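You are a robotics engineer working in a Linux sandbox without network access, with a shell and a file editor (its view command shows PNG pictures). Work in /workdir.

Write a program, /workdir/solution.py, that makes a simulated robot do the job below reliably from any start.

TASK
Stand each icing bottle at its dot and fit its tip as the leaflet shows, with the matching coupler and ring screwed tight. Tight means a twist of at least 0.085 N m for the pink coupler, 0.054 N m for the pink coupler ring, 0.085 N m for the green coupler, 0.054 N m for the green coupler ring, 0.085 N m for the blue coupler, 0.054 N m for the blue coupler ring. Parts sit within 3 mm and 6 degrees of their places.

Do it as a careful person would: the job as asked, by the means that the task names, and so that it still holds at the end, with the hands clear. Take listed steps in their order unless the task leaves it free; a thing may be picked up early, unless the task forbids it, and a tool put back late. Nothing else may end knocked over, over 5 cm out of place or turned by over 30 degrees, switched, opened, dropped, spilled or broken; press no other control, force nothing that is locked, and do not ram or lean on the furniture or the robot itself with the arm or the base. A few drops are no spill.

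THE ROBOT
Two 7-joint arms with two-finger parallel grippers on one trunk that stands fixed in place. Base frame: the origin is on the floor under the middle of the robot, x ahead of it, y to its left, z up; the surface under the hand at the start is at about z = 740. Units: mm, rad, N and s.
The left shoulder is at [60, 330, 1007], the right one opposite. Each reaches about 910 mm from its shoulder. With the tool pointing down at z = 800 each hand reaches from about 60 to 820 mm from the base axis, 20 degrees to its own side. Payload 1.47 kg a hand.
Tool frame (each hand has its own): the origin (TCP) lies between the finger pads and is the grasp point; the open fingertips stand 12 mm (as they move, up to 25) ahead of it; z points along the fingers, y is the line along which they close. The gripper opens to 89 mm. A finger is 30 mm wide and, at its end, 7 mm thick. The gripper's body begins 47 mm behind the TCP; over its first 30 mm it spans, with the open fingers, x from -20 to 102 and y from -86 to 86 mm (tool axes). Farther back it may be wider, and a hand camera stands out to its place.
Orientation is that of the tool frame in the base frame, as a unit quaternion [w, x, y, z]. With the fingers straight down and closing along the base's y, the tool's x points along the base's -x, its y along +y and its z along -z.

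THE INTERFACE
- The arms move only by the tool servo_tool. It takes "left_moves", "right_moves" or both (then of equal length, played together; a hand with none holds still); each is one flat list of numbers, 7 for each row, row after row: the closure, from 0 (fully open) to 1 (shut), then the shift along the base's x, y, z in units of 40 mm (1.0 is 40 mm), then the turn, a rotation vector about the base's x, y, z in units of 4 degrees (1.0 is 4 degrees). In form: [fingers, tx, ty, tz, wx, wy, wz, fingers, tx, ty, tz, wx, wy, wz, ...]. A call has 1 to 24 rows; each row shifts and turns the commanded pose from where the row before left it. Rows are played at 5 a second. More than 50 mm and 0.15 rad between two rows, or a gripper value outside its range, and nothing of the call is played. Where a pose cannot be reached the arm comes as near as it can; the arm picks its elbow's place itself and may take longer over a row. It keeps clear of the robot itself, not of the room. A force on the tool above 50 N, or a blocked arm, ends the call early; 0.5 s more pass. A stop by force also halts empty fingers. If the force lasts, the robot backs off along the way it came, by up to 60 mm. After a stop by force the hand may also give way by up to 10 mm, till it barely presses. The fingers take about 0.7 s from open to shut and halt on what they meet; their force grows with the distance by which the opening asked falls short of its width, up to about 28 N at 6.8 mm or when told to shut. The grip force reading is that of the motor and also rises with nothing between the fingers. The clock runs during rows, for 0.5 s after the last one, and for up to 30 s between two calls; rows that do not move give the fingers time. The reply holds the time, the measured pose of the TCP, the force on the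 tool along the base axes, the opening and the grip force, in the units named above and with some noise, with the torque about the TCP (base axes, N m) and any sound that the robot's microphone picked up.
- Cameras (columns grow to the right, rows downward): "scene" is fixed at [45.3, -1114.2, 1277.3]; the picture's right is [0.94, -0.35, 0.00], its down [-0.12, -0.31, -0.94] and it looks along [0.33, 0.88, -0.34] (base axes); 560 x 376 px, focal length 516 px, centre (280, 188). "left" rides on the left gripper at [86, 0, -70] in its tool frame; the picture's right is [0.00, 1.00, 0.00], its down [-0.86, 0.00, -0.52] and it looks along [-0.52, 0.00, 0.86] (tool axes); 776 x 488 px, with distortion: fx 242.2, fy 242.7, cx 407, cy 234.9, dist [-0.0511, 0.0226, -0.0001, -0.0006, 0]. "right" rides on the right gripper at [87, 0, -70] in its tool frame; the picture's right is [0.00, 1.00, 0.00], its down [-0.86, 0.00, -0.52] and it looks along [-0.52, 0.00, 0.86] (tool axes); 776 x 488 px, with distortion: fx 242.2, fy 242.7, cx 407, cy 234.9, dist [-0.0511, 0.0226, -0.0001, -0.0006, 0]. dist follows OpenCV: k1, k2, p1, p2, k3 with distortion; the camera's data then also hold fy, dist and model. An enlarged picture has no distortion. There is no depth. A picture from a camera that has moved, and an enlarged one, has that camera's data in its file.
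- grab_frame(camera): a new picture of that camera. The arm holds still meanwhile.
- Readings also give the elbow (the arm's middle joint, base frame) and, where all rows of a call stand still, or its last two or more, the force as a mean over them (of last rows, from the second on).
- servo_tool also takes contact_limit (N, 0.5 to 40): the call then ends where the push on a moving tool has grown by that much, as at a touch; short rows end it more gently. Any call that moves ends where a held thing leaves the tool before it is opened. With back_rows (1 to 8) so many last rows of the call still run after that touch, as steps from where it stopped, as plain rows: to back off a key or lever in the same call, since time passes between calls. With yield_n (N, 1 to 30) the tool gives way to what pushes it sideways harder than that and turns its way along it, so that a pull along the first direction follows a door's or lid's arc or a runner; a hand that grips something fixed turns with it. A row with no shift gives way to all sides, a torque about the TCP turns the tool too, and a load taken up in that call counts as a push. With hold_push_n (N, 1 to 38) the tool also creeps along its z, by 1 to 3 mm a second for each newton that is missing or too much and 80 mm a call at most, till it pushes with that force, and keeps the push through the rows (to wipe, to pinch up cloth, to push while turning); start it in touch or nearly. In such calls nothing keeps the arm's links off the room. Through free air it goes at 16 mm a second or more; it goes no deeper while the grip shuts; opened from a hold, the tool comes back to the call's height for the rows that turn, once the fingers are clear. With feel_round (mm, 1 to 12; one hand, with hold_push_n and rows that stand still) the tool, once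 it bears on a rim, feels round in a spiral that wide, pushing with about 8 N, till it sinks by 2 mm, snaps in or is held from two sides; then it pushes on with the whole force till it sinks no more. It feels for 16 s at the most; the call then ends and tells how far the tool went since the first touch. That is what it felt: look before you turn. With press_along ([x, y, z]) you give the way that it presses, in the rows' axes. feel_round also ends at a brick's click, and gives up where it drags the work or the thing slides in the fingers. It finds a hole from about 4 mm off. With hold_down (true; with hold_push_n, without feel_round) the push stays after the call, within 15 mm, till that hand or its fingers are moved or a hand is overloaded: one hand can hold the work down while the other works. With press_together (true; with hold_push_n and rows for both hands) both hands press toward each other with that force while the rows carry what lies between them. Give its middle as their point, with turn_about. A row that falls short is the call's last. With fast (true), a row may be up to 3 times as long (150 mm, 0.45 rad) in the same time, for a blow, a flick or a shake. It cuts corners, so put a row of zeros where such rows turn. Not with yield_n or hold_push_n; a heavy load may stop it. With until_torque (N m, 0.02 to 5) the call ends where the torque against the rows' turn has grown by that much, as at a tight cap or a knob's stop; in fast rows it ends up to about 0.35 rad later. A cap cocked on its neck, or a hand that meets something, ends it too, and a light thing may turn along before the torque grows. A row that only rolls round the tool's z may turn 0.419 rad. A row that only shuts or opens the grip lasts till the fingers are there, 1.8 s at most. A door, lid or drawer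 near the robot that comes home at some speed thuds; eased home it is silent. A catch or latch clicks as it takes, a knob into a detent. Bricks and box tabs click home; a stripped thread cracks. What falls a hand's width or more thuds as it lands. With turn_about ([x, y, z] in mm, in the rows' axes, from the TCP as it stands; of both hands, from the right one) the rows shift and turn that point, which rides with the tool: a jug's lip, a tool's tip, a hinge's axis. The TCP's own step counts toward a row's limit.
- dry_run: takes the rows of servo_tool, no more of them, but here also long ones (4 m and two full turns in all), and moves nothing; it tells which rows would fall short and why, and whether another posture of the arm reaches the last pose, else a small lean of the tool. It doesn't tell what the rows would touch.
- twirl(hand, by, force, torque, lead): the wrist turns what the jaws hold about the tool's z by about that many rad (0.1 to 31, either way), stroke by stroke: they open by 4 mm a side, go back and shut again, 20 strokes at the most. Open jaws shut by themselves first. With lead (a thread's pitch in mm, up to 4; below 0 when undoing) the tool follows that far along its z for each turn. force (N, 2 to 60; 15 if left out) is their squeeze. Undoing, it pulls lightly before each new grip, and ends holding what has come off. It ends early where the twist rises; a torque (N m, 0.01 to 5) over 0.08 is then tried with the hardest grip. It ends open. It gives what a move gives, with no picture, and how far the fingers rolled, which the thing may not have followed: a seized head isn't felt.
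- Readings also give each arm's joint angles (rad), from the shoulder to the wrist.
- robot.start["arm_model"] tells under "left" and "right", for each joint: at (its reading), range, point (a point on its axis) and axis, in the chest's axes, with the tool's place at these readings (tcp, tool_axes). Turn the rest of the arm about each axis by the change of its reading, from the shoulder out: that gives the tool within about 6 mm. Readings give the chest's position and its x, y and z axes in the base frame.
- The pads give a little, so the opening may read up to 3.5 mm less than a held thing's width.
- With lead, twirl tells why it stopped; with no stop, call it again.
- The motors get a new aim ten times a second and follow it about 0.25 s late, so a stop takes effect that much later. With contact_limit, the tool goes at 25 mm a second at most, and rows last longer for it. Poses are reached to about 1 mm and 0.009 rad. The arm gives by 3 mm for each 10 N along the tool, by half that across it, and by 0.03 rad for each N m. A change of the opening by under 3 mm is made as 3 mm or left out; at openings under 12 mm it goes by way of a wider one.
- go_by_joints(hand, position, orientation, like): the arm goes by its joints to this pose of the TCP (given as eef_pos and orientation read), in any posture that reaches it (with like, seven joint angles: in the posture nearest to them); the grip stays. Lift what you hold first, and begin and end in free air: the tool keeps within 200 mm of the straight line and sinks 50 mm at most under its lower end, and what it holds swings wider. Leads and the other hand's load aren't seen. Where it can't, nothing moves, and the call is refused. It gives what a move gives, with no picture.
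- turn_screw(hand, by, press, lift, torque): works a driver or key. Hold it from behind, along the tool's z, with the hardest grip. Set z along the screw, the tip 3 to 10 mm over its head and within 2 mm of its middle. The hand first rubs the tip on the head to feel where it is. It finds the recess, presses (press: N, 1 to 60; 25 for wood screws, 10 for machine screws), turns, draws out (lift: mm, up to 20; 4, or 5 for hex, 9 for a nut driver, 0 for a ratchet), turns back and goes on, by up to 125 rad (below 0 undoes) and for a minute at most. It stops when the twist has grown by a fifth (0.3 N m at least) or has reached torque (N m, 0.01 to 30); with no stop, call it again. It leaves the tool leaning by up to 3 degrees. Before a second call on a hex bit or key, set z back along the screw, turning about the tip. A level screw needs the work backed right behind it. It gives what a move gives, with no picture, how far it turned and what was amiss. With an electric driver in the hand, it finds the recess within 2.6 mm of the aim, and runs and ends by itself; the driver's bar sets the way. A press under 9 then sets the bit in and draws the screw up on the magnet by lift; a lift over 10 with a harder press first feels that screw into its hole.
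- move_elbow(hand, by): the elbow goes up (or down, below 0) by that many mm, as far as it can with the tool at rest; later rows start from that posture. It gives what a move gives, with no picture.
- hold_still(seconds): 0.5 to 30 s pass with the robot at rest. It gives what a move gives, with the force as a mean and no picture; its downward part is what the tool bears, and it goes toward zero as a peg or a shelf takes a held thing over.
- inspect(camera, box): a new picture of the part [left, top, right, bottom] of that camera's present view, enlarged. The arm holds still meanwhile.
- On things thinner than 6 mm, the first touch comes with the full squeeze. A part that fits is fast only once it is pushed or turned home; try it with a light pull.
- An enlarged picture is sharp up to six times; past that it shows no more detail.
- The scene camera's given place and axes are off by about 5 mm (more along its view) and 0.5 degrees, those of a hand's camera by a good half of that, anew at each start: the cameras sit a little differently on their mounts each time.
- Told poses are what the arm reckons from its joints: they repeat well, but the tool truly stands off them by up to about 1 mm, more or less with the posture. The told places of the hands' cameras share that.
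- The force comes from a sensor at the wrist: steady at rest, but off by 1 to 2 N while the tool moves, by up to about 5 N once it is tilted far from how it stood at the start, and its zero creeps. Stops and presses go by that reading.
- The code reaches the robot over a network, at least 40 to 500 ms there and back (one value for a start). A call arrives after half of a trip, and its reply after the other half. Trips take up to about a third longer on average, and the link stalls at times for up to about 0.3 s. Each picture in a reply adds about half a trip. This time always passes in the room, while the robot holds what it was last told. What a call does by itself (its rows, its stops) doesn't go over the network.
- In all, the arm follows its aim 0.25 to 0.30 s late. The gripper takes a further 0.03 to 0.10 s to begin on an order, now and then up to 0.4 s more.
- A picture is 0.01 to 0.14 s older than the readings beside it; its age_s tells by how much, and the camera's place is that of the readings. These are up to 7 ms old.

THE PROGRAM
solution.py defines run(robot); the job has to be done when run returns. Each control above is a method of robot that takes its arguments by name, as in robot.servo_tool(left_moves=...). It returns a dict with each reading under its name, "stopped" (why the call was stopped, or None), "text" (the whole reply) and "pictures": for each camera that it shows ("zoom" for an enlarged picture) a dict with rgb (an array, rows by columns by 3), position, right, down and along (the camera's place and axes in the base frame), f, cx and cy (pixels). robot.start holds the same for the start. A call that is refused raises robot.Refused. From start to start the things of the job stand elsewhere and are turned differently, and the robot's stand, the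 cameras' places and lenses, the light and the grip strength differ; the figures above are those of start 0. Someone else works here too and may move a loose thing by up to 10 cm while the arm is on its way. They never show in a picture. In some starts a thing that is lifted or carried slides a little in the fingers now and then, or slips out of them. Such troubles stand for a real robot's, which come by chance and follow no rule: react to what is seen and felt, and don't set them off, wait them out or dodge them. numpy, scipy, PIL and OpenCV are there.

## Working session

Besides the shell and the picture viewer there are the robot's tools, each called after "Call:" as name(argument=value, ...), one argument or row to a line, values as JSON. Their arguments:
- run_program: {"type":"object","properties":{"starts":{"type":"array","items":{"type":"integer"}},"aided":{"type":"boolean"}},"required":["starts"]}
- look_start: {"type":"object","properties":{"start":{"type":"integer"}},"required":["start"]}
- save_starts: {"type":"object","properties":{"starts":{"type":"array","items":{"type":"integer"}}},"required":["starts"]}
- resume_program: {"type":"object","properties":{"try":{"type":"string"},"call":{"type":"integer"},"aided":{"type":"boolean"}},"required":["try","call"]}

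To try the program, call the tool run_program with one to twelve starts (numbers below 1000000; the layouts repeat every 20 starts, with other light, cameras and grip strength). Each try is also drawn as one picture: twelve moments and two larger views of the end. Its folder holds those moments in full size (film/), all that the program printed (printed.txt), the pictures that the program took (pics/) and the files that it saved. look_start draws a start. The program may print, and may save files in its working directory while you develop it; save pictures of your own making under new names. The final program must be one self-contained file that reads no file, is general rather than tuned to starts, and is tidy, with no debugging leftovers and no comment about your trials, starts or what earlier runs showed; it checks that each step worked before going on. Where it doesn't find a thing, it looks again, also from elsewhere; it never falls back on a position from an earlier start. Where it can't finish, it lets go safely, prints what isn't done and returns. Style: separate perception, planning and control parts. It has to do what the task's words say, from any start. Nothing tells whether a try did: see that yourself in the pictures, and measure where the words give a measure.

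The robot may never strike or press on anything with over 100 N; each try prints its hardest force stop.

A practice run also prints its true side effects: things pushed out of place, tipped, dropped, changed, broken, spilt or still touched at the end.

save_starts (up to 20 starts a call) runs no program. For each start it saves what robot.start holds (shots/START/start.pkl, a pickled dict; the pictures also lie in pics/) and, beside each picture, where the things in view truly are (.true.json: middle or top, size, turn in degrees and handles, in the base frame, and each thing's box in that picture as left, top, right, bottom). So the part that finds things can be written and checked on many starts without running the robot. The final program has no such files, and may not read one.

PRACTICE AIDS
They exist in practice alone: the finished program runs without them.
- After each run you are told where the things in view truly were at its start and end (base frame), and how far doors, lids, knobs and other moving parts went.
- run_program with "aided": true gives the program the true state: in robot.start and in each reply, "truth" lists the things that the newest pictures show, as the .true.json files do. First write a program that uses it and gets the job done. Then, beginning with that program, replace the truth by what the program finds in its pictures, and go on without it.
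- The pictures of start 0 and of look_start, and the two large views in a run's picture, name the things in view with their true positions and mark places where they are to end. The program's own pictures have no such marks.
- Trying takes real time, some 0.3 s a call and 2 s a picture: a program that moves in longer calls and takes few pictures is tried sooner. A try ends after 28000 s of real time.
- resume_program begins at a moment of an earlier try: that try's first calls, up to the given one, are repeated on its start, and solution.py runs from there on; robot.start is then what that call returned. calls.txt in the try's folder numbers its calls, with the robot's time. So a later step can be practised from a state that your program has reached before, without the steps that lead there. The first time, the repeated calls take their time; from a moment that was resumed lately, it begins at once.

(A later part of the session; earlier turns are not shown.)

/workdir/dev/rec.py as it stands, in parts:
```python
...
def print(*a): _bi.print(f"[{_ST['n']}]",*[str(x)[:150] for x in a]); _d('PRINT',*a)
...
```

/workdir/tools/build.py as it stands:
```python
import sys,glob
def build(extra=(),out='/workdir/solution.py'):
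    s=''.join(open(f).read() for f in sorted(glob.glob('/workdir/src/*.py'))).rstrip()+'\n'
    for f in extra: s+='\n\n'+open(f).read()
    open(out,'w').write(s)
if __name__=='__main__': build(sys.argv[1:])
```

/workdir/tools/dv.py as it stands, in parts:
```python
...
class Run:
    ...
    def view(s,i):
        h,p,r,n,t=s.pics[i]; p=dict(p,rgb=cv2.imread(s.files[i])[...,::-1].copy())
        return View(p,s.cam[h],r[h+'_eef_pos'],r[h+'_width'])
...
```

```bash
cd /workdir && for s in 420 421 423 424 425 426; do echo == $s; grep -E "PRINT|search|choose|advance" runs/019_start$s/detail.txt | awk '/DEV DROP|left the tool/{f=1} f{print} /done=True/{f=0}' | grep -v "dev drop" | sed -E "s/truth \{.*'yaw': ([-0-9.]+), 'tilt': ([0-9]+).*/T yaw \1 tilt \2/; s/cpu.*//; s/ +/ /g" | uniq -f3 | cut -c1-150 | head -42; done
```

```text
== 420
[90 132s] PRINT DEV DROP blue bottle 83 0
[100 144s] search blue bottle [658.7 356.8 762. ] lean 90 T yaw 58.0 tilt 90
[101 144s] choose blue bottle left [660.9 359.5 779.6] h51 t-15 o62 -> [284.2 171.5 790.5] h28 t75 home=False c20.7 
[105 148s] choose blue bottle left [661.1 359.6 779.6] h51 t-15 o62 -> [284.2 171.5 790.5] h28 t75 home=False c20.3 
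[107 152s] PRINT blue bottle: the fingers met something on the way down
[113 157s] choose blue bottle left [661.1 359.6 779.6] h51 t-15 o62 -> [284.2 171.5 790.5] h28 t75 home=False c20.6 
[117 161s] choose blue bottle left [661.3 359.4 779.6] h51 t-15 o62 -> [284.2 171.5 790.5] h28 t75 home=False c20.3 
[129 184s] advance blue bottle done=False 
[134 192s] search blue bottle [297.9 179.2 787. ] lean 0 T yaw 28.0 tilt 0
[135 192s] choose blue bottle left [297.9 179.2 808.4] h28 t0 o62 -> [382.6 12.4 814.4] h9 t0 home=True c10.1 
[139 195s] choose blue bottle left [298.1 179.5 808.4] h28 t0 o62 -> [382.6 12.4 814.4] h9 t0 home=True c9.9 
[154 217s] advance blue bottle done=True 
[220 407s] PRINT DEV DROP blue coupler 107 1
[232 421s] search blue coupler [306.1 413.9 757.5] lean 0 T yaw 101.0 tilt 0
[233 421s] choose blue coupler left [306.1 413.9 767.2] h19 t0 o54 -> [382.6 12.5 863.2] h15 t0 home=True c11.7 
[237 424s] choose blue coupler left [306.3 414.1 767.2] h19 t0 o54 -> [382.6 12.5 863.2] h15 t0 home=True c11.6 
[261 505s] advance blue coupler done=True 
[279 531s] PRINT DEV DROP gold tip 88 0
[290 542s] search gold tip [ 693.7 -185.7 748.2] lean 100 T yaw 58.0 tilt 100
[291 542s] choose gold tip right [ 703. -189. 768.9] h-20 t0 o36 -> [305.6 180.5 768.8] h5 t0 home=False c16.8 
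[295 546s] choose gold tip right [ 703.1 -189.1 768.9] h-21 t0 o36 -> [305.6 180.5 768.8] h5 t0 home=False c16.7 
[308 569s] advance gold tip done=False 
[313 579s] search gold tip [294.7 178.4 748.2] lean 100 T yaw 86.0 tilt 100
[333 583s] choose gold tip left [304.5 179. 768.9] h4 t0 o36 -> [305.7 179.8 768.8] h-2 t0 home=False c12.9 
[356 592s] choose gold tip left [304.4 179.7 768.9] h5 t0 o36 -> [305.7 179.8 768.8] h-2 t0 home=False c12.7 
[368 614s] advance gold tip done=False 
[371 616s] search gold tip [297.3 179. 748.2] lean 100 T yaw 77.0 tilt 100
[391 620s] choose gold tip left [307.2 178.5 768.9] h-3 t0 o36 -> [305.7 179.8 768.9] h-2 t0 home=False c12.8 
[414 630s] choose gold tip left [306.7 178.5 768.9] h-4 t0 o36 -> [305.7 179.8 768.8] h-2 t0 home=False c12.6 
[425 650s] advance gold tip done=False 
[428 652s] search gold tip [294.9 179.6 748.2] lean 100 T yaw 77.0 tilt 100
[448 656s] choose gold tip left [304.8 179.2 768.9] h-2 t0 o36 -> [305.7 179.8 768.8] h-2 t0 home=False c12.8 
[471 666s] choose gold tip left [304.5 179.3 768.9] h-4 t0 o36 -> [305.7 179.8 768.8] h-2 t0 home=False c12.6 
[481 686s] advance gold tip done=False 
[484 689s] search gold tip [294.8 179.9 748.2] lean 100 T yaw 78.0 tilt 100
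[504 693s] choose gold tip left [304.6 179.5 768.9] h-2 t0 o36 -> [305.7 179.8 768.8] h-2 t0 home=False c12.8 
[527 702s] choose gold tip left [304.4 179.5 768.9] h-2 t0 o36 -> [305.7 179.8 768.8] h-2 t0 home=False c12.6 
[539 724s] advance gold tip done=False 
[542 726s] search gold tip [296.1 179.5 748.2] lean 100 T yaw 77.0 tilt 100
[562 730s] choose gold tip left [305.9 179. 768.9] h-3 t0 o36 -> [305.7 179.8 768.8] h-2 t0 home=False c12.8 
[585 739s] choose gold tip left [305.5 179. 768.9] h-4 t0 o36 -> [305.7 179.8 768.8] h-2 t0 home=False c12.6 
[594 757s] advance gold tip done=False 
== 421
[70 118s] PRINT DEV DROP green bottle 98 0
[81 134s] search green bottle [564. 307.7 787. ] lean 0 T yaw -1.0 tilt 0
[82 134s] choose green bottle left [564. 307.7 808.4] h-1 t0 o62 -> [ 471.8 -113. 814.4] h-9 t0 home=True c9.9 
[86 136s] choose green bottle left [563.9 308. 808.4] h-1 t0 o62 -> [ 471.8 -113. 814.4] h-9 t0 home=True c9.9 
[106 168s] advance green bottle done=True 
[178 334s] PRINT DEV DROP green coupler 109 0
[191 351s] search green coupler [407.3 128.7 757.5] lean 0 T yaw -155.0 tilt 0
[192 351s] choose green coupler left [407.3 128.7 767.2] h-30 t0 o54 -> [ 472. -113. 863.2] h-32 t0 home=True c11.8 
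[196 354s] choose green coupler left [407.1 128.8 767.2] h-30 t0 o54 -> [ 472. -113. 863.2] h-32 t0 home=True c11.8 
[220 438s] advance green coupler done=True 
[235 464s] PRINT blue coupler: stopped in row 14 (right hand): the held thing left the tool; the commanded pose is now the measured one
[246 476s] search blue coupler [361.3 -27. 754. ] lean 121 T yaw -123.0 tilt 123
[246 476s] PRINT blue coupler: neither hand can take it
[276 482s] choose gold tip right [ 588.7 -404.7 768. ] h-83 t0 o36 -> [ 388. -100.1 881. ] h-85 t0 home=True c14.3 
[280 494s] choose gold tip right [ 588.3 -404.8 768. ] h-83 t0 o36 -> [ 388. -100.1 881. ] h-85 t0 home=True c14.2 
[292 511s] PRINT DEV DROP gold tip 101 1
[303 522s] search gold tip [ 588.5 -404.2 757. ] lean 0 T yaw -22.0 tilt 0
[304 522s] choose gold tip right [ 588.5 -404.2 768. ] h-8 t0 o36 -> [ 388. -100.1 881. ] h5 t0 home=True c13.5 
[308 525s] choose gold tip right [ 588.8 -404.6 768. ] h-8 t0 o36 -> [ 388. -100.1 881. ] h5 t0 home=True c13.4 
[327 553s] advance gold tip done=True 
== 423
[106 161s] PRINT DEV DROP blue bottle 76 0
[116 174s] search blue bottle [685. -35.4 762. ] lean 90 T yaw 59.0 tilt 90
[117 174s] choose blue bottle right [685.4 -35.7 779.6] h-32 t15 o62 -> [367.5 -69.2 779.6] h-20 t15 home=False c15.2 
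[121 178s] choose blue bottle right [685.5 -35.3 779.6] h-32 t15 o62 -> [367.5 -69.2 779.6] h-20 t15 home=False c14.8 
[133 201s] advance blue bottle done=False 
[136 204s] search blue bottle [368. -69.7 762. ] lean 90 T yaw 70.0 tilt 90
[137 204s] choose blue bottle right [371.3 -70.9 779.6] h-20 t-15 o62 -> [353.1 -64. 790.5] h-20 t75 home=False c19.4 
[141 208s] choose blue bottle right [371.2 -71. 779.6] h-20 t-15 o62 -> [353.1 -64. 790.5] h-20 t75 home=False c19.0 
[153 232s] advance blue bottle done=False 
[156 235s] search blue bottle [370.2 -70.8 787. ] lean 0 T yaw 70.0 tilt 0
[157 235s] choose blue bottle right [370.2 -70.8 808.4] h70 t0 o62 -> [ 549.8 -187.7 814.4] h92 t0 home=True c10.2 
[161 238s] choose blue bottle right [369.9 -70.7 808.4] h70 t0 o62 -> [ 549.8 -187.7 814.4] h92 t0 home=True c10.0 
[177 263s] advance blue bottle done=True 
[195 286s] PRINT DEV DROP pink coupler 28 1
[206 297s] search pink coupler [411.7 26. 754. ] lean 121 T yaw 87.0 tilt 123
[207 297s] choose pink coupler right [409.7 27. 776.3] h-28 t60 o54 -> [384.9 15.9 771.3] h47 t-19 home=False c20.7 
[211 303s] choose pink coupler right [409.8 27.5 776.3] h-30 t60 o54 -> [384.9 15.9 771.3] h47 t-19 home=False c20.2 
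[221 323s] advance pink coupler done=False 
[224 325s] search pink coupler [384.7 17.4 757.5] lean 0 T yaw 94.0 tilt 0
[225 325s] choose pink coupler right [384.7 17.4 767.2] h47 t0 o54 -> [544.9 -18.1 863.2] h48 t0 home=True c11.7 
[229 328s] choose pink coupler right [385.1 17.7 767.2] h47 t0 o54 -> [544.9 -18.1 863.2] h48 t0 home=True c11.7 
[247 404s] advance pink coupler done=True 
[365 675s] PRINT DEV DROP steel tip 99 1
[416 769s] PRINT steel tip: it is not to be seen
[429 792s] search steel tip [ 541.3 -142. 784. ] lean 100 T yaw 168.0 tilt 106
[429 792s] PRINT steel tip: neither hand can take it
[458 816s] choose pink ring right [ 359.2 -384.8 766.6] h-10 t0 o48 -> [544.9 -18.1 877.6] h3 t0 home=True c15.1 
[462 819s] choose pink ring right [ 359.4 -384.7 766.6] h-10 t0 o48 -> [544.9 -18.1 877.6] h3 t0 home=True c14.0 
[485 910s] advance pink ring done=True 
[503 934s] PRINT DEV DROP green ring 71 0
[515 949s] search green ring [ 557.9 -368.3 754.8] lean 90 T yaw 65.0 tilt 90
[516 949s] choose green ring right [ 547.8 -363.6 771.9] h-25 t60 o48 -> [ 558.6 -116.1 868.6] h-50 t-30 home=True c23.3 
[520 954s] choose green ring right [ 547.5 -362.9 771.9] h-25 t60 o48 -> [ 558.6 -116.1 868.6] h-50 t-30 home=True c23.2 
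[553 1004s] PRINT green ring: it will not go in
[569 1033s] search green ring [ 557. -371.2 754.8] lean 90 T yaw 65.0 tilt 90
[570 1033s] choose green ring right [ 546.9 -366.4 771.9] h-26 t60 o48 -> [ 558.6 -116.1 868.6] h-50 t-30 home=True c23.3 
[574 1037s] choose green ring right [ 547.1 -366.1 771.9] h-25 t60 o48 -> [ 558.6 -116.1 868.6] h-50 t-30 home=True c23.2 
[597 1072s] PRINT green ring: the copper tip is not in its place
[623 1124s] search copper tip [660.1 105.8 748. ] lean 100 T yaw 62.0 tilt 102
[625 1131s] choose copper tip left [653.7 98.3 768.7] h49 t0 o36 -> [365.9 -3.9 768.6] h43 t0 home=False c16.3 
[628 1135s] PRINT copper tip: it is not where it was
[670 1207s] search copper tip [529.5 136.1 748. ] lean 100 T yaw 62.0 tilt 102
== 424
[44 76s] PRINT DEV DROP pink bottle 28 1
[52 86s] search pink bottle [741.2 352.7 787. ] lean 0 T yaw -82.0 tilt 0
[53 86s] choose pink bottle left [741.2 352.7 808.4] h8 t0 o62 -> [540.5 -1.3 814.4] h11 t0 home=True c12.3 
[57 89s] choose pink bottle left [740.7 352.6 808.4] h8 t0 o62 -> [540.5 -1.3 814.4] h11 t0 home=True c12.2 
[75 119s] advance pink bottle done=True 
[161 288s] PRINT DEV DROP green coupler 92 1
[172 297s] search green coupler [612.1 299. 754. ] lean 121 T yaw 36.0 tilt 123
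[173 297s] choose green coupler left [610.9 304.2 778.3] h-77 t-30 o54 -> [394.2 -5.4 769.1] h-77 t49 home=False c22.5 
[177 302s] choose green coupler left [611. 304. 778.3] h-78 t-30 o54 -> [394.2 -5.4 769.1] h-77 t49 home=False c22.1 
[189 326s] advance green coupler done=False 
[192 329s] search green coupler [397.6 -12.7 757.5] lean 0 T yaw -31.0 tilt 0
[193 329s] choose green coupler left [397.6 -12.7 767.2] h-45 t0 o54 -> [524.1 82.1 863.2] h-43 t0 home=True c11.6 
[197 333s] choose green coupler left [397.7 -13.1 767.2] h-45 t0 o54 -> [524.1 82.1 863.2] h-43 t0 home=True c11.6 
[221 424s] advance green coupler done=True 
[312 608s] PRINT DEV DROP steel tip 27 1
[323 619s] search steel tip [ 563.2 -150.7 757. ] lean 0 T yaw 148.0 tilt 0
[324 619s] choose steel tip right [ 563.2 -150.7 768. ] h20 t0 o36 -> [508. 165.5 881. ] h48 t0 home=True c14.9 
[328 622s] choose steel tip right [ 563. -150.8 768. ] h20 t0 o36 -> [508. 165.5 881. ] h48 t0 home=True c14.8 
[347 651s] advance steel tip done=True 
[389 757s] PRINT DEV DROP green ring 94 0
[400 769s] search green ring [ 469.4 -442. 746.5] lean 0 T yaw 122.0 tilt 0
[401 769s] choose green ring right [ 469.4 -442. 766.6] h-0 t0 o48 -> [524.1 82.1 877.6] h42 t0 home=True c14.4 
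[405 773s] choose green ring right [ 469.2 -442.6 766.6] h-0 t0 o48 -> [524.1 82.1 877.6] h42 t0 home=True c14.3 
[424 859s] advance green ring done=True 
== 425
[44 76s] PRINT DEV DROP pink bottle 75 0
[54 94s] search pink bottle [808.9 272.7 762. ] lean 90 T yaw -176.0 tilt 90
[55 94s] choose pink bottle left [809.3 272.3 779.6] h-42 t15 o62 -> [397.9 41.6 779.6] h-40 t15 home=False c17.9 
[59 99s] choose pink bottle left [810.2 272.9 779.6] h-42 t15 o62 -> [397.9 41.6 779.6] h-40 t15 home=False c18.0 
[71 122s] advance pink bottle done=False 
[74 124s] search pink bottle [397.5 41.2 762. ] lean 90 T yaw 140.0 tilt 90
[76 129s] choose pink bottle right [403.6 36.1 780.7] h140 t45 o62 -> [595. 47.1 800.9] h153 t-45 home=True c26.4 
[80 135s] choose pink bottle right [404.2 34.9 780.7] h140 t45 o62 -> [595. 47.1 800.9] h153 t-45 home=True c24.4 
[115 189s] PRINT pink bottle: it will not go in
[125 209s] search pink bottle [396.7 42. 762. ] lean 90 T yaw 140.0 tilt 90
[126 209s] choose pink bottle right [402.8 36.9 780.7] h140 t45 o62 -> [595.6 45.3 800.9] h153 t-45 home=True c25.0 
[130 214s] choose pink bottle right [403.7 36.8 780.7] h140 t45 o62 -> [595.6 45.3 800.9] h153 t-45 home=True c24.4 
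[151 247s] PRINT pink bottle: the arm fell short
[162 269s] search pink bottle [389.4 49. 762. ] lean 90 T yaw 142.0 tilt 90
[163 269s] choose pink bottle right [395.5 43.9 780.7] h140 t45 o62 -> [595.4 45.2 800.9] h153 t-45 home=True c24.9 
[167 274s] choose pink bottle right [396.5 43.8 780.7] h140 t45 o62 -> [595.4 45.2 800.9] h153 t-45 home=True c24.3 
[185 305s] PRINT pink bottle: stopped in row 4 (right hand): the held thing left the tool; the commanded pose is now the measured one
[198 318s] advance pink bottle done=True 
[264 416s] PRINT DEV DROP pink coupler 48 0
[276 430s] search pink coupler [628.9 262.7 754. ] lean 121 T yaw 18.0 tilt 123
[277 430s] choose pink coupler left [629.5 264.9 776.3] h-106 t60 o54 -> [396. 18.5 771.3] h-100 t-19 home=False c21.3 
[281 436s] choose pink coupler left [629.6 264.4 776.3] h-105 t60 o54 -> [396. 18.5 771.3] h-100 t-19 home=False c20.6 
[293 459s] advance pink coupler done=False 
[296 462s] search pink coupler [400. 11.2 757.5] lean 0 T yaw -56.0 tilt 0
[297 462s] choose pink coupler left [400. 11.2 767.2] h-43 t0 o54 -> [612. 39.1 863.2] h-43 t0 home=True c12.0 
[301 465s] choose pink coupler left [400.2 10.9 767.2] h-43 t0 o54 -> [612. 39.1 863.2] h-43 t0 home=True c12.0 
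[324 557s] advance pink coupler done=True 
[396 766s] PRINT DEV DROP gold tip 40 0
[408 782s] search gold tip [ 548.4 -197.6 748.2] lean 100 T yaw -126.0 tilt 100
[408 782s] PRINT gold tip: neither hand can take it
[438 789s] choose copper tip right [ 711.1 -270.6 768. ] h140 t0 o36 -> [572.8 -36.3 881. ] h135 t0 home=True c15.9 
[442 801s] choose copper tip right [ 711.8 -270.6 768. ] h140 t0 o36 -> [572.8 -36.3 881. ] h135 t0 home=True c15.9 
[461 830s] advance copper tip done=True 
[475 848s] PRINT steel tip: stopped in row 6 (right hand): the held thing left the tool; the commanded pose is now the measured one
[486 860s] search steel tip [ 627.1 -204.4 757. ] lean 0 T yaw -42.0 tilt 0
[487 860s] choose steel tip right [ 627.1 -204.4 768. ] h12 t0 o36 -> [ 533.6 -111.7 881. ] h25 t0 home=True c13.5 
[491 864s] choose steel tip right [ 627.3 -204.5 768. ] h12 t0 o36 -> [ 533.6 -111.7 881. ] h25 t0 home=True c13.5 
[508 889s] advance steel tip done=True 
[554 998s] PRINT DEV DROP blue ring 81 1
[566 1016s] search blue ring [ 476. -239.5 746.5] lean 0 T yaw 9.0 tilt 0
[567 1016s] choose blue ring right [ 476. -239.5 766.6] h12 t0 o48 -> [ 533.6 -111.7 877.6] h25 t0 home=True c13.5 
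[571 1020s] choose blue ring right [ 476.1 -240.1 766.6] h12 t0 o48 -> [ 533.6 -111.7 877.6] h25 t0 home=True c13.5 
== 426
[92 154s] PRINT DEV DROP blue bottle 57 1
[102 169s] search blue bottle [554.8 101.9 787. ] lean 0 T yaw -37.0 tilt 0
[103 169s] choose blue bottle right [554.8 101.9 808.4] h53 t0 o62 -> [ 571.3 -120.4 814.4] h-0 t0 home=True c11.0 
[107 172s] choose blue bottle right [554.1 101.7 808.4] h53 t0 o62 -> [ 571.3 -120.4 814.4] h-0 t0 home=True c10.9 
[125 200s] advance blue bottle done=True 
[191 404s] PRINT DEV DROP blue coupler 59 1
[204 421s] search blue coupler [380.8 337.5 754. ] lean 121 T yaw -143.0 tilt 123
[205 421s] choose blue coupler left [375.4 337.4 778.3] h0 t-30 o54 -> [286.5 29.1 769.1] h-21 t49 home=False c21.4 
[209 424s] choose blue coupler left [375.5 337.8 778.3] h0 t-30 o54 -> [286.5 29.1 769.1] h-21 t49 home=False c21.4 
[218 444s] advance blue coupler done=False 
[222 449s] search blue coupler [280.3 27.2 757.5] lean 0 T yaw -22.0 tilt 0
[225 455s] choose blue coupler right [280.3 27.2 767.2] h-2 t0 o54 -> [ 571.5 -120.9 863.2] h7 t0 home=True c13.0 
[229 460s] choose blue coupler right [280. 27.5 767.2] h-2 t0 o54 -> [ 571.5 -120.9 863.2] h7 t0 home=True c12.0 
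[248 547s] advance blue coupler done=True 
[289 602s] PRINT DEV DROP copper tip 39 1
[301 618s] search copper tip [ 609.6 -260.4 748. ] lean 100 T yaw -140.0 tilt 101
[302 618s] choose copper tip right [ 605.3 -269.2 768.7] h64 t0 o36 -> [306.7 15.4 768.7] h54 t0 home=False c13.5 
[306 622s] choose copper tip right [ 605. -269.3 768.7] h65 t0 o36 -> [306.7 15.4 768.5] h54 t0 home=False c13.2 
[314 634s] PRINT copper tip: it does not look right between the fingers
[323 644s] choose copper tip right [ 605. -269.3 768.7] h65 t0 o36 -> [306.7 15.4 768.5] h54 t0 home=False c14.3 
[327 651s] choose copper tip right [ 603.4 -267.9 768.7] h63 t0 o36 -> [306.7 15.4 768.5] h54 t0 home=False c13.2 
[340 676s] advance copper tip done=False 
[343 678s] search copper tip [312.7 24.2 748. ] lean 100 T yaw -71.0 tilt 101
[345 684s] choose copper tip left [313.9 25.9 768.5] h-125 t60 o36 -> [ 487. -100.2 868.5] h88 t-40 home=True c31.1 
[350 691s] choose copper tip left [314. 25.8 768.3] h-125 t60 o36 -> [ 487. -100.4 868.5] h88 t-40 home=True c29.4 
[366 721s] advance copper tip done=True 
[404 775s] PRINT DEV DROP pink ring 46 0
[416 789s] search pink ring [ 476.7 -365.7 754.8] lean 90 T yaw 95.0 tilt 90
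[428 789s] choose pink ring right [ 473.4 -366. 774.1] h4 t30 o48 -> [320.2 24.6 770.7] h24 t-15 home=False c16.8 
[432 795s] choose pink ring right [ 470.5 -366.8 774.3] h4 t45 o48 -> [ 400.9 -101.1 863.8] h92 t-45 home=True c22.1 
[436 798s] choose pink ring right [ 470.5 -366.4 774.3] h5 t45 o48 -> [ 400.9 -101.1 863.8] h92 t-45 home=True c22.1 
[466 846s] PRINT pink ring: it will not go in
 if not self.attempt(part.name, self.advance, part):
 File "solution.py", line 1736, in advance
 self.search(part)
 File "solution.py", line 1552, in search
```

```bash
cd /workdir && sed -n '/^\[41[0-9] /,$p' runs/019_start426/detail.txt | grep -v DRY | sed -E "s/ +/ /g" | cut -c1-190 | head -42; echo; sed -n '/^\[51[0-9] /,/^\[556 /p' runs/019_start423/detail.txt | grep -v DRY | sed -E "s/ +/ /g" | cut -c1-190 | head -22; echo;  sed -n '/^\[8[0-9] /,/^\[116 /p' runs/019_start425/detail.txt | grep -v DRY | sed -E "s/ +/ /g" | cut -c1-190 | head -22
```

```text
[410 783s] match_seated pink ring pic 110 e0.24 p0.95 s0.73 moved [ 0. -1. 4.8] [ 0. -0. -0.] err [-237.5 95.6 -92.6] tilt 90
[411 783s] match_seated copper tip pic 111 e0.65 p0.49 s0.91 moved [-0.1 0.3 -2.4] [ 0.2 -0.2 -74.2] err [ 0.6 -0.2 -2.4] tilt 0
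[412 783s] match_seated steel tip pic 112 e0.57 p0.15 s0.68 moved [-0. 0.5 -1. ] [-0. 0. 0.] err [-0.1 0.1 -1. ] tilt 0
[412 783s] check_stand gold tip pink ring copper tip steel tip cpu 0.7
[413 786s] tuck right [ 270.9 -302.9 1216. ] [-0.1 0.7 0.9 1.3 2.6 -1.4 -0.7] [-0. 0.7 0.8 1.3 2.7 -1.4 -0.7]
[416 789s] match_near pink ring pic 114 e0.73 p0.98 s1.00 moved [ 0. -0. 0.] [-0. 0. 0.2] err [-0.3 -0.2 0.2] tilt 90
[416 789s] search pink ring [ 476.7 -365.7 754.8] lean 90 truth {'name': 'pink coupler ring', 'centre': [477.0, -366.0, 755.0], 'size': [30.0, 30.0, 13.0], 'yaw': 95.0, 'tilt': 90, 'foot_top
[428 789s] choose pink ring right [ 473.4 -366. 774.1] h4 t30 o48 -> [320.2 24.6 770.7] h24 t-15 home=False c16.8 cpu 0.2
[431 795s] match_near pink ring pic 116 e0.51 p1.00 s1.00 moved [-0. 0.5 -0. ] [-0. -0. 0.] err [-0.3 0.2 0.1] tilt 90
[432 795s] choose pink ring right [ 470.5 -366.8 774.3] h4 t45 o48 -> [ 400.9 -101.1 863.8] h92 t-45 home=True c22.1 cpu 0.1
[435 798s] match_near pink ring pic 118 e0.69 p1.00 s1.00 moved [ 0. -0.4 0. ] [ 0.2 0. -0.2] err [-0.3 -0.1 0. ] tilt 90
[436 798s] choose pink ring right [ 470.5 -366.4 774.3] h5 t45 o48 -> [ 400.9 -101.1 863.8] h92 t-45 home=True c22.1 cpu 0.1
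[444 810s] match_gripped pink ring pic 119 e0.67 p0.90 s1.00 moved [0.1 0.5 0.1] [-0.1 -0. 0.1] err [-0.9 0.4 0.8] tilt 90
[447 817s] match_held pink ring pic 120 e0.83 p0.87 s1.00 moved [ 0. 0. -0.1] [0. 0.1 0. ] err [-0.6 0.2 0.7] tilt 180
[447 817s] match_near gold tip pic 120 e0.45 p0.92 s0.71 moved [-2.9 -0.5 2.9] [-5.9 0. -5.9] err [-3.3 -0.1 3.3] tilt 0
[453 827s] touch [400.3, -105.2, 872.1] [0.4, 0.7, -0.3]
[455 828s] match_held pink ring pic 121 e0.82 p0.88 s1.00 moved [ 0.1 0. -0. ] [0. 0.1 0. ] err [-0.4 -0.3 0.7] tilt 180
[455 828s] match_near gold tip pic 121 e0.50 p0.91 s0.73 moved [-1.1 -1.2 1.2] [-36.2 0.1 -35.5] err [-1.6 0.3 1.6] tilt 0
[459 836s] touch [400.3, -103.3, 871.2] [0.7, 0.5, -0.7]
[461 837s] match_held pink ring pic 122 e0.82 p0.89 s1.00 moved [ 0.1 -0. -0. ] [0. 0.1 0. ] err [-0.3 -0.4 0.4] tilt 180
[461 837s] match_near gold tip pic 122 e0.46 p0.92 s0.71 moved [-0.2 -0.7 0.2] [-20.8 0. -20.5] err [ 0.1 -0.3 -0.1] tilt 0
[465 844s] touch [400.4, -101.3, 869.3] [0.8, 0.7, -0.5]
[466 846s] PRINT pink ring: it will not go in
[474 866s] match_seated gold tip pic 124 e0.60 p0.83 s0.93 moved [ 0.1 0.8 -0.3] [ 3.4 -2.1 -43.4] err [-0.3 0.3 -0.4] tilt 0
[475 866s] match_seated pink ring pic 125 e0.23 p0.91 s0.75 moved [-0.4 -2.5 4.4] [ 0. -0. -0.] err [-233.8 87.7 -115. ] tilt 90
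[476 866s] match_seated copper tip pic 126 e0.65 p0.47 s0.92 moved [ 0. 0.3 -2.4] [ 5.8 -3.5 -73.8] err [ 0.8 -0.2 -2.4] tilt 0
[477 866s] match_seated steel tip pic 127 e0.58 p0.14 s0.70 moved [ 0.1 0.8 -0.9] [ 0. -0. -0.] err [ 0. 0.3 -0.9] tilt 0
[477 866s] check_stand gold tip pink ring copper tip steel tip cpu 0.6
[478 871s] REFUSED servo_tool row 1 steps farther than a row can; nothing moved
[478 871s] Traceback (most recent call last):
 File "solution.py", line 1863, in run
 try: _run(_Rec(robot))
 ~~~~^^^^^^^^^^^^^
 File "solution.py", line 1792, in run
 job.run()
 ~~~~~~~^^
 File "solution.py", line 1785, in run
 if not self.attempt(part.name, self.advance, part):
 ~~~~~~~~~~~~^^^^^^^^^^^^^^^^^^^^^^^^^^^^^^^
 File "solution.py", line 1762, in attempt
 step(*arguments)
 ~~~~^^^^^^^^^^^^

[510 941s] match_seated green ring pic 165 e0.21 p0.81 s0.75 moved [ 0. -1.4 4.1] [-0. -0. -0.] err [ 99.3 244.2 -93.3] tilt 90
[511 941s] match_seated blue coupler pic 166 e0.72 p0.99 s0.87 moved [-0. -0.1 0.6] [0. 0. 0.] err [-0.6 -0.9 1.1] tilt 0
[511 941s] check_stand pink ring copper tip green ring blue coupler cpu 0.7
[515 949s] match_near green ring pic 168 e0.69 p0.92 s1.00 moved [-0. 0.3 0. ] [ 0. -0. 1.4] err [-0. 0.4 0.2] tilt 90
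[515 949s] search green ring [ 557.9 -368.3 754.8] lean 90 truth {'name': 'green coupler ring', 'centre': [558.0, -368.0, 755.0], 'size': [30.0, 30.0, 13.0], 'yaw': 65.0, 'tilt': 90, 'foot_t
[516 949s] choose green ring right [ 547.8 -363.6 771.9] h-25 t60 o48 -> [ 558.6 -116.1 868.6] h-50 t-30 home=True c23.3 cpu 0.1
[519 954s] match_near green ring pic 170 e0.65 p0.95 s1.00 moved [-0.3 -0.5 -0.5] [ 0.1 0. -0. ] err [-0.4 -0.1 -0.4] tilt 90
[520 954s] choose green ring right [ 547.5 -362.9 771.9] h-25 t60 o48 -> [ 558.6 -116.1 868.6] h-50 t-30 home=True c23.2 cpu 0.1
[526 962s] match_gripped green ring pic 171 e0.55 p0.86 s1.00 moved [ 0.3 -0.1 0.5] [ 0.2 0. -0.1] err [0.1 0.7 0.5] tilt 90
[528 968s] match_held green ring pic 172 e0.55 p0.87 s1.00 moved [ 0.1 -0. 0.2] [-0. -0. -0.] err [-0.5 -0.2 0.5] tilt 180
[528 968s] match_near copper tip pic 172 e0.53 p0.73 s0.96 moved [-0.5 1. 0.3] [-10.9 0. -18.8] err [-0.2 0.5 0.1] tilt 0
[534 978s] touch [557.5, -116.4, 873.0] [-0.1, 0.3, 0.4]
[536 979s] match_held green ring pic 173 e0.56 p0.86 s1.00 moved [ 0. -0.1 0. ] [0. 0. 0.] err [ 0.4 0. -0.1] tilt 180
[536 979s] match_near copper tip pic 173 e0.53 p0.72 s0.96 moved [-0.4 0.9 0.3] [-11.1 0.1 -18.8] err [-0.1 0.5 0.1] tilt 0
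[543 990s] touch [557.7, -116.6, 872.8] [0.0, 0.3, 0.5]
[545 991s] match_held green ring pic 174 e0.56 p0.87 s1.00 moved [0. 0. 0.] [ 0. -0. 0.] err [-1.2 0.1 1.7] tilt 180
[545 991s] match_near copper tip pic 174 e0.55 p0.72 s0.96 moved [-0.5 1.1 0.3] [-17.4 -0.1 -29.3] err [-0.1 0.6 0.1] tilt 0
[552 1002s] touch [557.3, -115.8, 872.5] [0.1, 0.2, 0.5]
[553 1004s] PRINT green ring: it will not go in
[555 1012s] touch [546.5, -364.3, 769.6] [0.6, -0.1, 1.3]
[561 1024s] match_seated pink ring pic 176 e0.53 p0.98 s0.83 moved [0.4 0.3 0. ] [ 0. -0. 0.] err [-0.5 0.6 0.5] tilt 0
[562 1024s] match_seated copper tip pic 177 e0.65 p0.46 s0.90 moved [ 0.2 -0.5 0.2] [ -0. 0.2 -126.4] err [-0.4 -0.3 0.2] tilt 0

[80 135s] choose pink bottle right [404.2 34.9 780.7] h140 t45 o62 -> [595. 47.1 800.9] h153 t-45 home=True c24.4 cpu 0.0
[86 144s] match_gripped pink bottle pic 26 e0.51 p0.55 s0.97 moved [-0.2 -0.2 -0.2] [-0.1 0. 0.1] err [-0.8 0.5 -0.8] tilt 90
[96 162s] touch [594.9, 45.8, 803.6] [0.5, 0.5, -0.1]
[105 175s] touch [595.0, 46.2, 803.4] [0.8, -0.4, 0.2]
[114 188s] touch [595.6, 45.4, 803.3] [0.6, -0.6, 0.0]
[115 189s] PRINT pink bottle: it will not go in
[117 199s] touch [405.6, 35.3, 782.4] [-1.0, 0.8, -0.1]
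[122 204s] match_seated pink bottle pic 31 e0.11 p0.54 s0.79 moved [-0. 1.4 -3.6] [-0. 0. 0.5] err [-189.5 103.2 -35.2] tilt 90
[122 204s] check_stand pink bottle cpu 0.2
[125 209s] match_near pink bottle pic 33 e0.69 p0.68 s1.00 moved [ 0.2 -0.2 0. ] [-0. 0. 0.5] err [-0.2 -0.2 -0. ] tilt 90
[125 209s] search pink bottle [396.7 42. 762. ] lean 90 truth {'name': 'pink icing bottle', 'centre': [397.0, 42.0, 762.0], 'size': [44.0, 44.0, 94.0], 'yaw': 140.0, 'tilt': 90, 'foot_top_z'
[126 209s] choose pink bottle right [402.8 36.9 780.7] h140 t45 o62 -> [595.6 45.3 800.9] h153 t-45 home=True c25.0 cpu 0.0
[129 214s] match_near pink bottle pic 35 e0.62 p0.55 s1.00 moved [-0.5 0.6 -0.5] [-0.1 0. 0.1] err [-0.4 0.3 -0.4] tilt 90
[130 214s] choose pink bottle right [403.7 36.8 780.7] h140 t45 o62 -> [595.6 45.3 800.9] h153 t-45 home=True c24.4 cpu 0.0
[135 222s] match_gripped pink bottle pic 36 e0.53 p0.53 s0.96 moved [-0.3 0.1 -0.3] [-0.1 0. 0.1] err [-0.6 0.4 -0.6] tilt 90
[144 239s] touch [595.6, 45.7, 806.9] [0.4, -0.3, -0.3]
[151 247s] PRINT pink bottle: the arm fell short
[152 252s] PRINT pink bottle: the arm fell short
[154 259s] touch [405.0, 36.6, 786.8] [-1.4, 0.1, -0.2]
[159 264s] match_seated pink bottle pic 40 e0.11 p0.52 s0.79 moved [ 0.1 1.5 -3.7] [-0. -0. 0.7] err [-199.7 101.2 -35. ] tilt 90
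[159 264s] check_stand pink bottle cpu 0.2
[162 269s] match_near pink bottle pic 42 e0.67 p0.67 s1.00 moved [ 0.2 -0.1 -0. ] [0. 0. 0.3] err [ 0.3 0.3 -0. ] tilt 90
```

```bash
cd /workdir && cat dev/mont.py tools/mont.py 2>/dev/null | head -20; cat > dev/t20.py <<'E'
import sys; sys.path.insert(0,'/workdir/tools')
from dv import *
ims=[]
for d,pics in (('runs/019_start426',(114,116,118,119,120)),('runs/019_start423',(168,170,171,172))):
    R=Run(d)
    for p in pics: ims.append(np.clip(R.view(p).rgb*1.3,0,255).astype('u1'))
R=Run('runs/019_start424')
for e in R.episodes:
    if e['part'][0]=='ring' and e['f']=='match_near' and R.view(e['pic']).focal[0]>250 and len(ims)<12: ims.append(np.clip(R.view(e['pic']).rgb*1.3,0,255).astype('u1'))
rows=[np.hstack([cv2.resize(i,(517,325),interpolation=cv2.INTER_AREA) for i in ims[k:k+3]]) for k in range(0,12,3)]
cv2.imwrite('view/rings.png',np.vstack(rows)[...,::-1])
E
python dev/t20.py
```

```text
import sys
from PIL import Image
def mont(files,out,cols=3,scale=1.0,rot=False):
    ims=[Image.open(f).convert('RGB') if isinstance(f,str) else Image.fromarray(f) for f in files]
    if rot: ims=[i.rotate(180) for i in ims]
    w=max(i.width for i in ims); h=max(i.height for i in ims)
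    rows=(len(ims)+cols-1)//cols
    M=Image.new('RGB',(w*cols,h*rows))
    for k,i in enumerate(ims): M.paste(i,((k%cols)*w,(k//cols)*h))
    if scale!=1: M=M.resize((int(M.width*scale),int(M.height*scale)),Image.LANCZOS)
    M.save(out)
if __name__=='__main__':
    mont(sys.argv[4:],sys.argv[1],int(sys.argv[2]),float(sys.argv[3]))
```

View /workdir/view/rings.png

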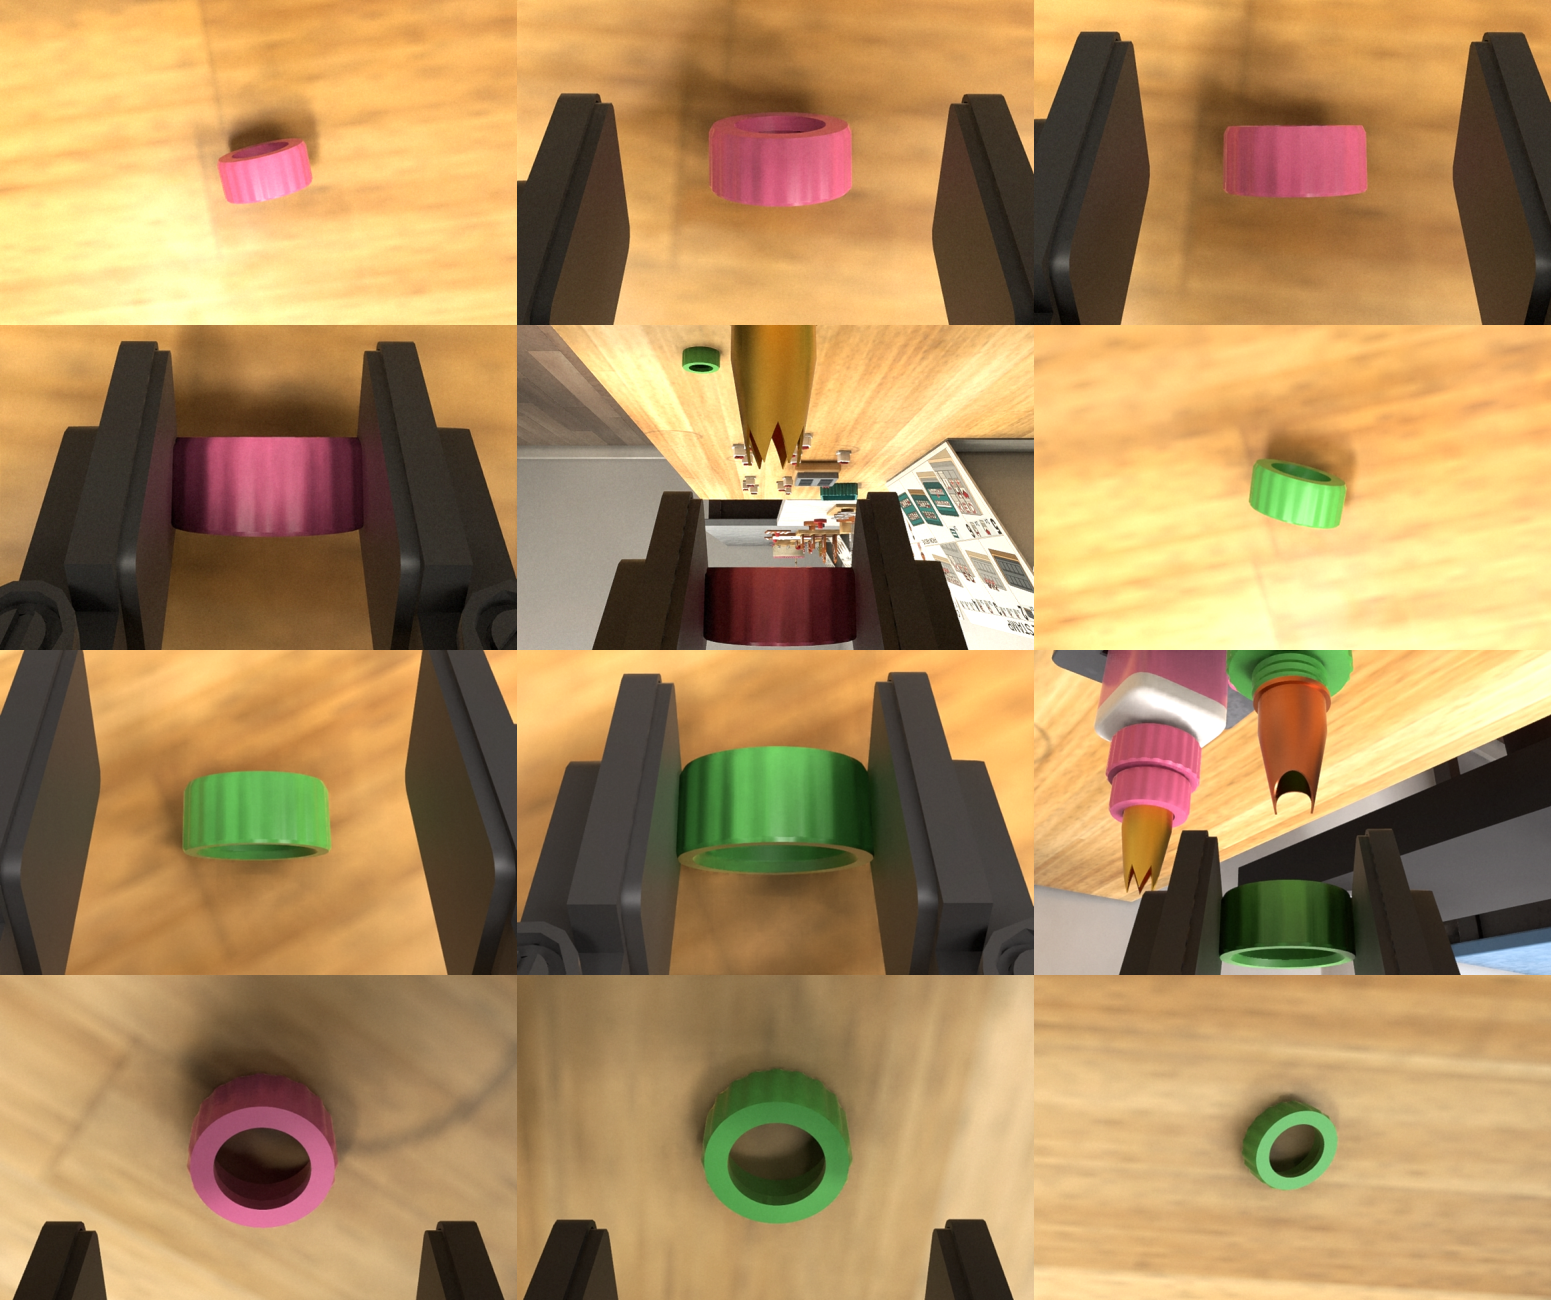

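```bash
cd /workdir && cat dev/t12.py; cat > dev/t21.py <<'E'
import sys,pickle,numpy as np
np.set_printoptions(suppress=True,precision=2,linewidth=200)
L=pickle.load(open(sys.argv[1]+'/log.pkl','rb')); a,b,side=int(sys.argv[2]),int(sys.argv[3]),sys.argv[4]; n=0
for name,k,e in L['log']:
    if isinstance(e,str):
        if a<=n<=b: print('REFUSED',name,{x:np.array(y).reshape(-1,7)[:3] for x,y in k.items()})
        continue
    n+=1
    if a<=n<=b and side+'_eef_pos' in e and name!='dry_run' and (side+'_moves' in k or k.get('hand')==side):
        print(n,name[:6],len(k.get(side+'_moves',[]))//7,np.round(e[side+'_eef_pos']),np.array(e[side+'_joint angles']),np.round(e[side+'_elbow']),(e['stopped'] or '')[:50])
E
python dev/t21.py runs/019_start426 398 415 right;python dev/t21.py runs/019_start426 466 480 right; python dev/t21.py runs/019_start423 660 676 left; python - <<'E'
import pickle,numpy as np
S=pickle.load(open('/workdir/runs/019_start426/log.pkl','rb'))['start']
for s in ('left','right'):
    m=S['arm_model'][s]
    for i in range(7): print(s,i+1,m['at'][i],m['range'][i],m['point'][i],m['axis'][i])
E
```

```text
import sys; sys.path.insert(0,'/workdir/tools')
from dv import *
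d,a,b,h=sys.argv[1],int(sys.argv[2]),int(sys.argv[3]),sys.argv[4]
L=pickle.load(open(d+'/log.pkl','rb')); n=0
np.set_printoptions(precision=1)
for name,k,e in L['log']:
    if isinstance(e,str): continue
    n+=1
    if a<=n<=b and 'left_eef_pos' in e and (h+'_moves' in k or k.get('hand')==h):
        P=tool_pose(e,h)
        print(n,name[:6],P.origin.round(0),f'h{math.degrees(P.yaw):.0f}','elb',np.round(e[h+'_elbow']),'q',np.round(e[h+'_joint angles'],1),(e['stopped'] or '')[:20])
398 servo_ 1 [ 425. -378.  767.] [-0.27  0.1   0.14  2.62 -0.03  0.43 -0.24] [ 139. -345. 1294.] 
400 servo_ 4 [ 425. -378.  813.] [-0.27 -0.05  0.14  2.6   0.01  0.59 -0.27] [  98. -333. 1302.] 
401 servo_ 9 [ 425. -378.  823.] [ 0.15 -0.18 -0.31  2.79  2.54  0.29 -2.8 ] [  59. -347. 1304.] 
402 servo_ 1 [ 425. -378.  823.] [ 0.15 -0.18 -0.31  2.79  2.54  0.29 -2.8 ] [  59. -347. 1304.] 
403 servo_ 3 [ 425. -378.  823.] [ 0.15 -0.18 -0.31  2.79  2.54  0.29 -2.8 ] [  59. -347. 1304.] 
404 servo_ 1 [ 425. -378.  823.] [ 0.15 -0.18 -0.31  2.79  2.54  0.29 -2.8 ] [  59. -347. 1304.] 
405 servo_ 1 [ 425. -378.  823.] [ 0.15 -0.18 -0.31  2.79  2.54  0.29 -2.8 ] [  59. -347. 1304.] 
406 servo_ 4 [ 425. -379.  867.] [ 0.27 -0.35 -0.38  2.77  2.41  0.1  -2.66] [  12. -363. 1299.] 
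407 servo_ 18 [ 486. -130.  964.] [-0.09  0.69  0.94  1.35  2.58 -1.38 -0.64] [ 274. -307. 1213.] 
413 go_by_ 0 [ 486. -130.  964.] [-0.07  0.67  0.89  1.34  2.62 -1.36 -0.66] [ 271. -303. 1216.] 
414 servo_ 14 [ 440. -376.  959.] [-1.13  0.58  1.42  1.83  2.54 -1.27 -2.55] [ 179. -459. 1247.] 
466 servo_ 4 [ 400. -102.  923.] [ 0.15  0.44  0.85  1.84 -0.7   1.77 -0.38] [ 208. -268. 1258.] 
467 servo_ 24 [ 470. -367.  798.] [-0.46  0.06  0.35  2.63  2.77  0.34 -2.94] [ 127. -343. 1297.] 
468 servo_ 2 [ 470. -367.  797.] [-0.46  0.05  0.35  2.63  2.78  0.34 -2.95] [ 126. -343. 1297.] 
469 servo_ 14 [ 470. -367.  773.] [-0.45  0.14  0.32  2.62  2.84  0.41 -3.05] [ 149. -355. 1290.] 
470 servo_ 1 [ 470. -367.  773.] [-0.45  0.14  0.32  2.62  2.84  0.41 -3.05] [ 149. -355. 1290.] 
471 servo_ 4 [ 470. -367.  813.] [-0.44 -0.    0.35  2.63  2.72  0.29 -2.86] [ 112. -335. 1300.] 
472 servo_ 19 [ 486. -132.  964.] [-2.62 -0.54  3.08  1.32  3.08 -1.29 -1.  ] [ 230. -235. 1232.] 
478 servo_ 15 [ 477. -351.  960.] [-3.08 -0.33  3.08  1.64  3.06 -1.17 -2.98] [ 205. -324. 1267.] 
REFUSED servo_tool {'right_moves': array([[ 0.  ,  0.  , -0.03,  0.06,  1.36, -0.07,  1.81],
       [ 0.  ,  0.  , -0.03,  0.06, -0.  ,  0.02,  1.81],
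       [ 0.  ,  0.  , -0.03,  0.06, -0.  ,  0.02,  1.81]])}
673 go_by_ 0 [ 383.  389. 1010.] [-1.38 -0.91  0.85  2.34  0.63  1.51 -0.81] [  59.  117. 1214.] 
674 servo_ 19 [516. 170. 858.] [-1.04  0.39  1.14  2.38  1.11  0.6  -2.26] [ 167.  418. 1270.] stopped in row 15 (left hand): the arm was blocked
675 go_by_ 0 [516. 170. 858.] [-0.75  0.26  0.83  2.36  1.24  0.74 -2.33] [ 166.  377. 1281.] 
676 servo_ 18 [504. -74. 966.] [ 0.17  0.56  0.77  1.44 -0.4   1.29 -2.12] [ 239.  261. 1235.] 
left 1 0.69586 [-3.05433, 3.05433] [60.0, 330.0, 0.0] [0.0, 0.0, -1.0]
left 2 -0.15952 [-2.02458, 2.05949] [60.0, 330.0, 0.0] [0.641, 0.7676, 0.0]
left 3 -0.21834 [-3.05433, 3.05433] [24.3, 359.8, 289.3] [0.1219, -0.1018, -0.9873]
left 4 2.14449 [-0.05236, 3.15905] [70.4, 336.1, 297.4] [0.4617, 0.8864, -0.0344]
left 5 -0.03805 [-3.05433, 3.05433] [374.9, 174.9, 229.3] [-0.8041, 0.4346, 0.4056]
left 6 1.15331 [-1.65806, 3.10669] [374.9, 174.9, 229.3] [0.4756, 0.8797, 0.0003]
left 7 -2.64435 [-3.05433, 3.05433] [441.7, 138.8, 132.3] [-0.0001, -0.0003, 1.0]
right 1 1.3282 [-3.05433, 3.05433] [60.0, -330.0, 0.0] [0.0, 0.0, 1.0]
right 2 -0.21468 [-2.02458, 2.05949] [60.0, -330.0, 0.0] [-0.9707, 0.2402, 0.0]
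right 3 -1.0568 [-3.05433, 3.05433] [45.0, -390.6, 286.3] [-0.0512, -0.2068, 0.977]
right 4 2.06036 [-0.05236, 3.15905] [95.4, -377.1, 291.8] [-0.2729, 0.944, 0.1855]
right 5 -0.20054 [-3.05433, 3.05433] [425.6, -270.8, 236.7] [0.8719, 0.3242, -0.367]
right 6 1.1945 [-1.65806, 3.10669] [425.6, -270.8, 236.7] [-0.3484, 0.9373, 0.0002]
right 7 -2.78642 [-3.05433, 3.05433] [496.9, -244.3, 139.7] [0.0005, 0.0003, -1.0]
```

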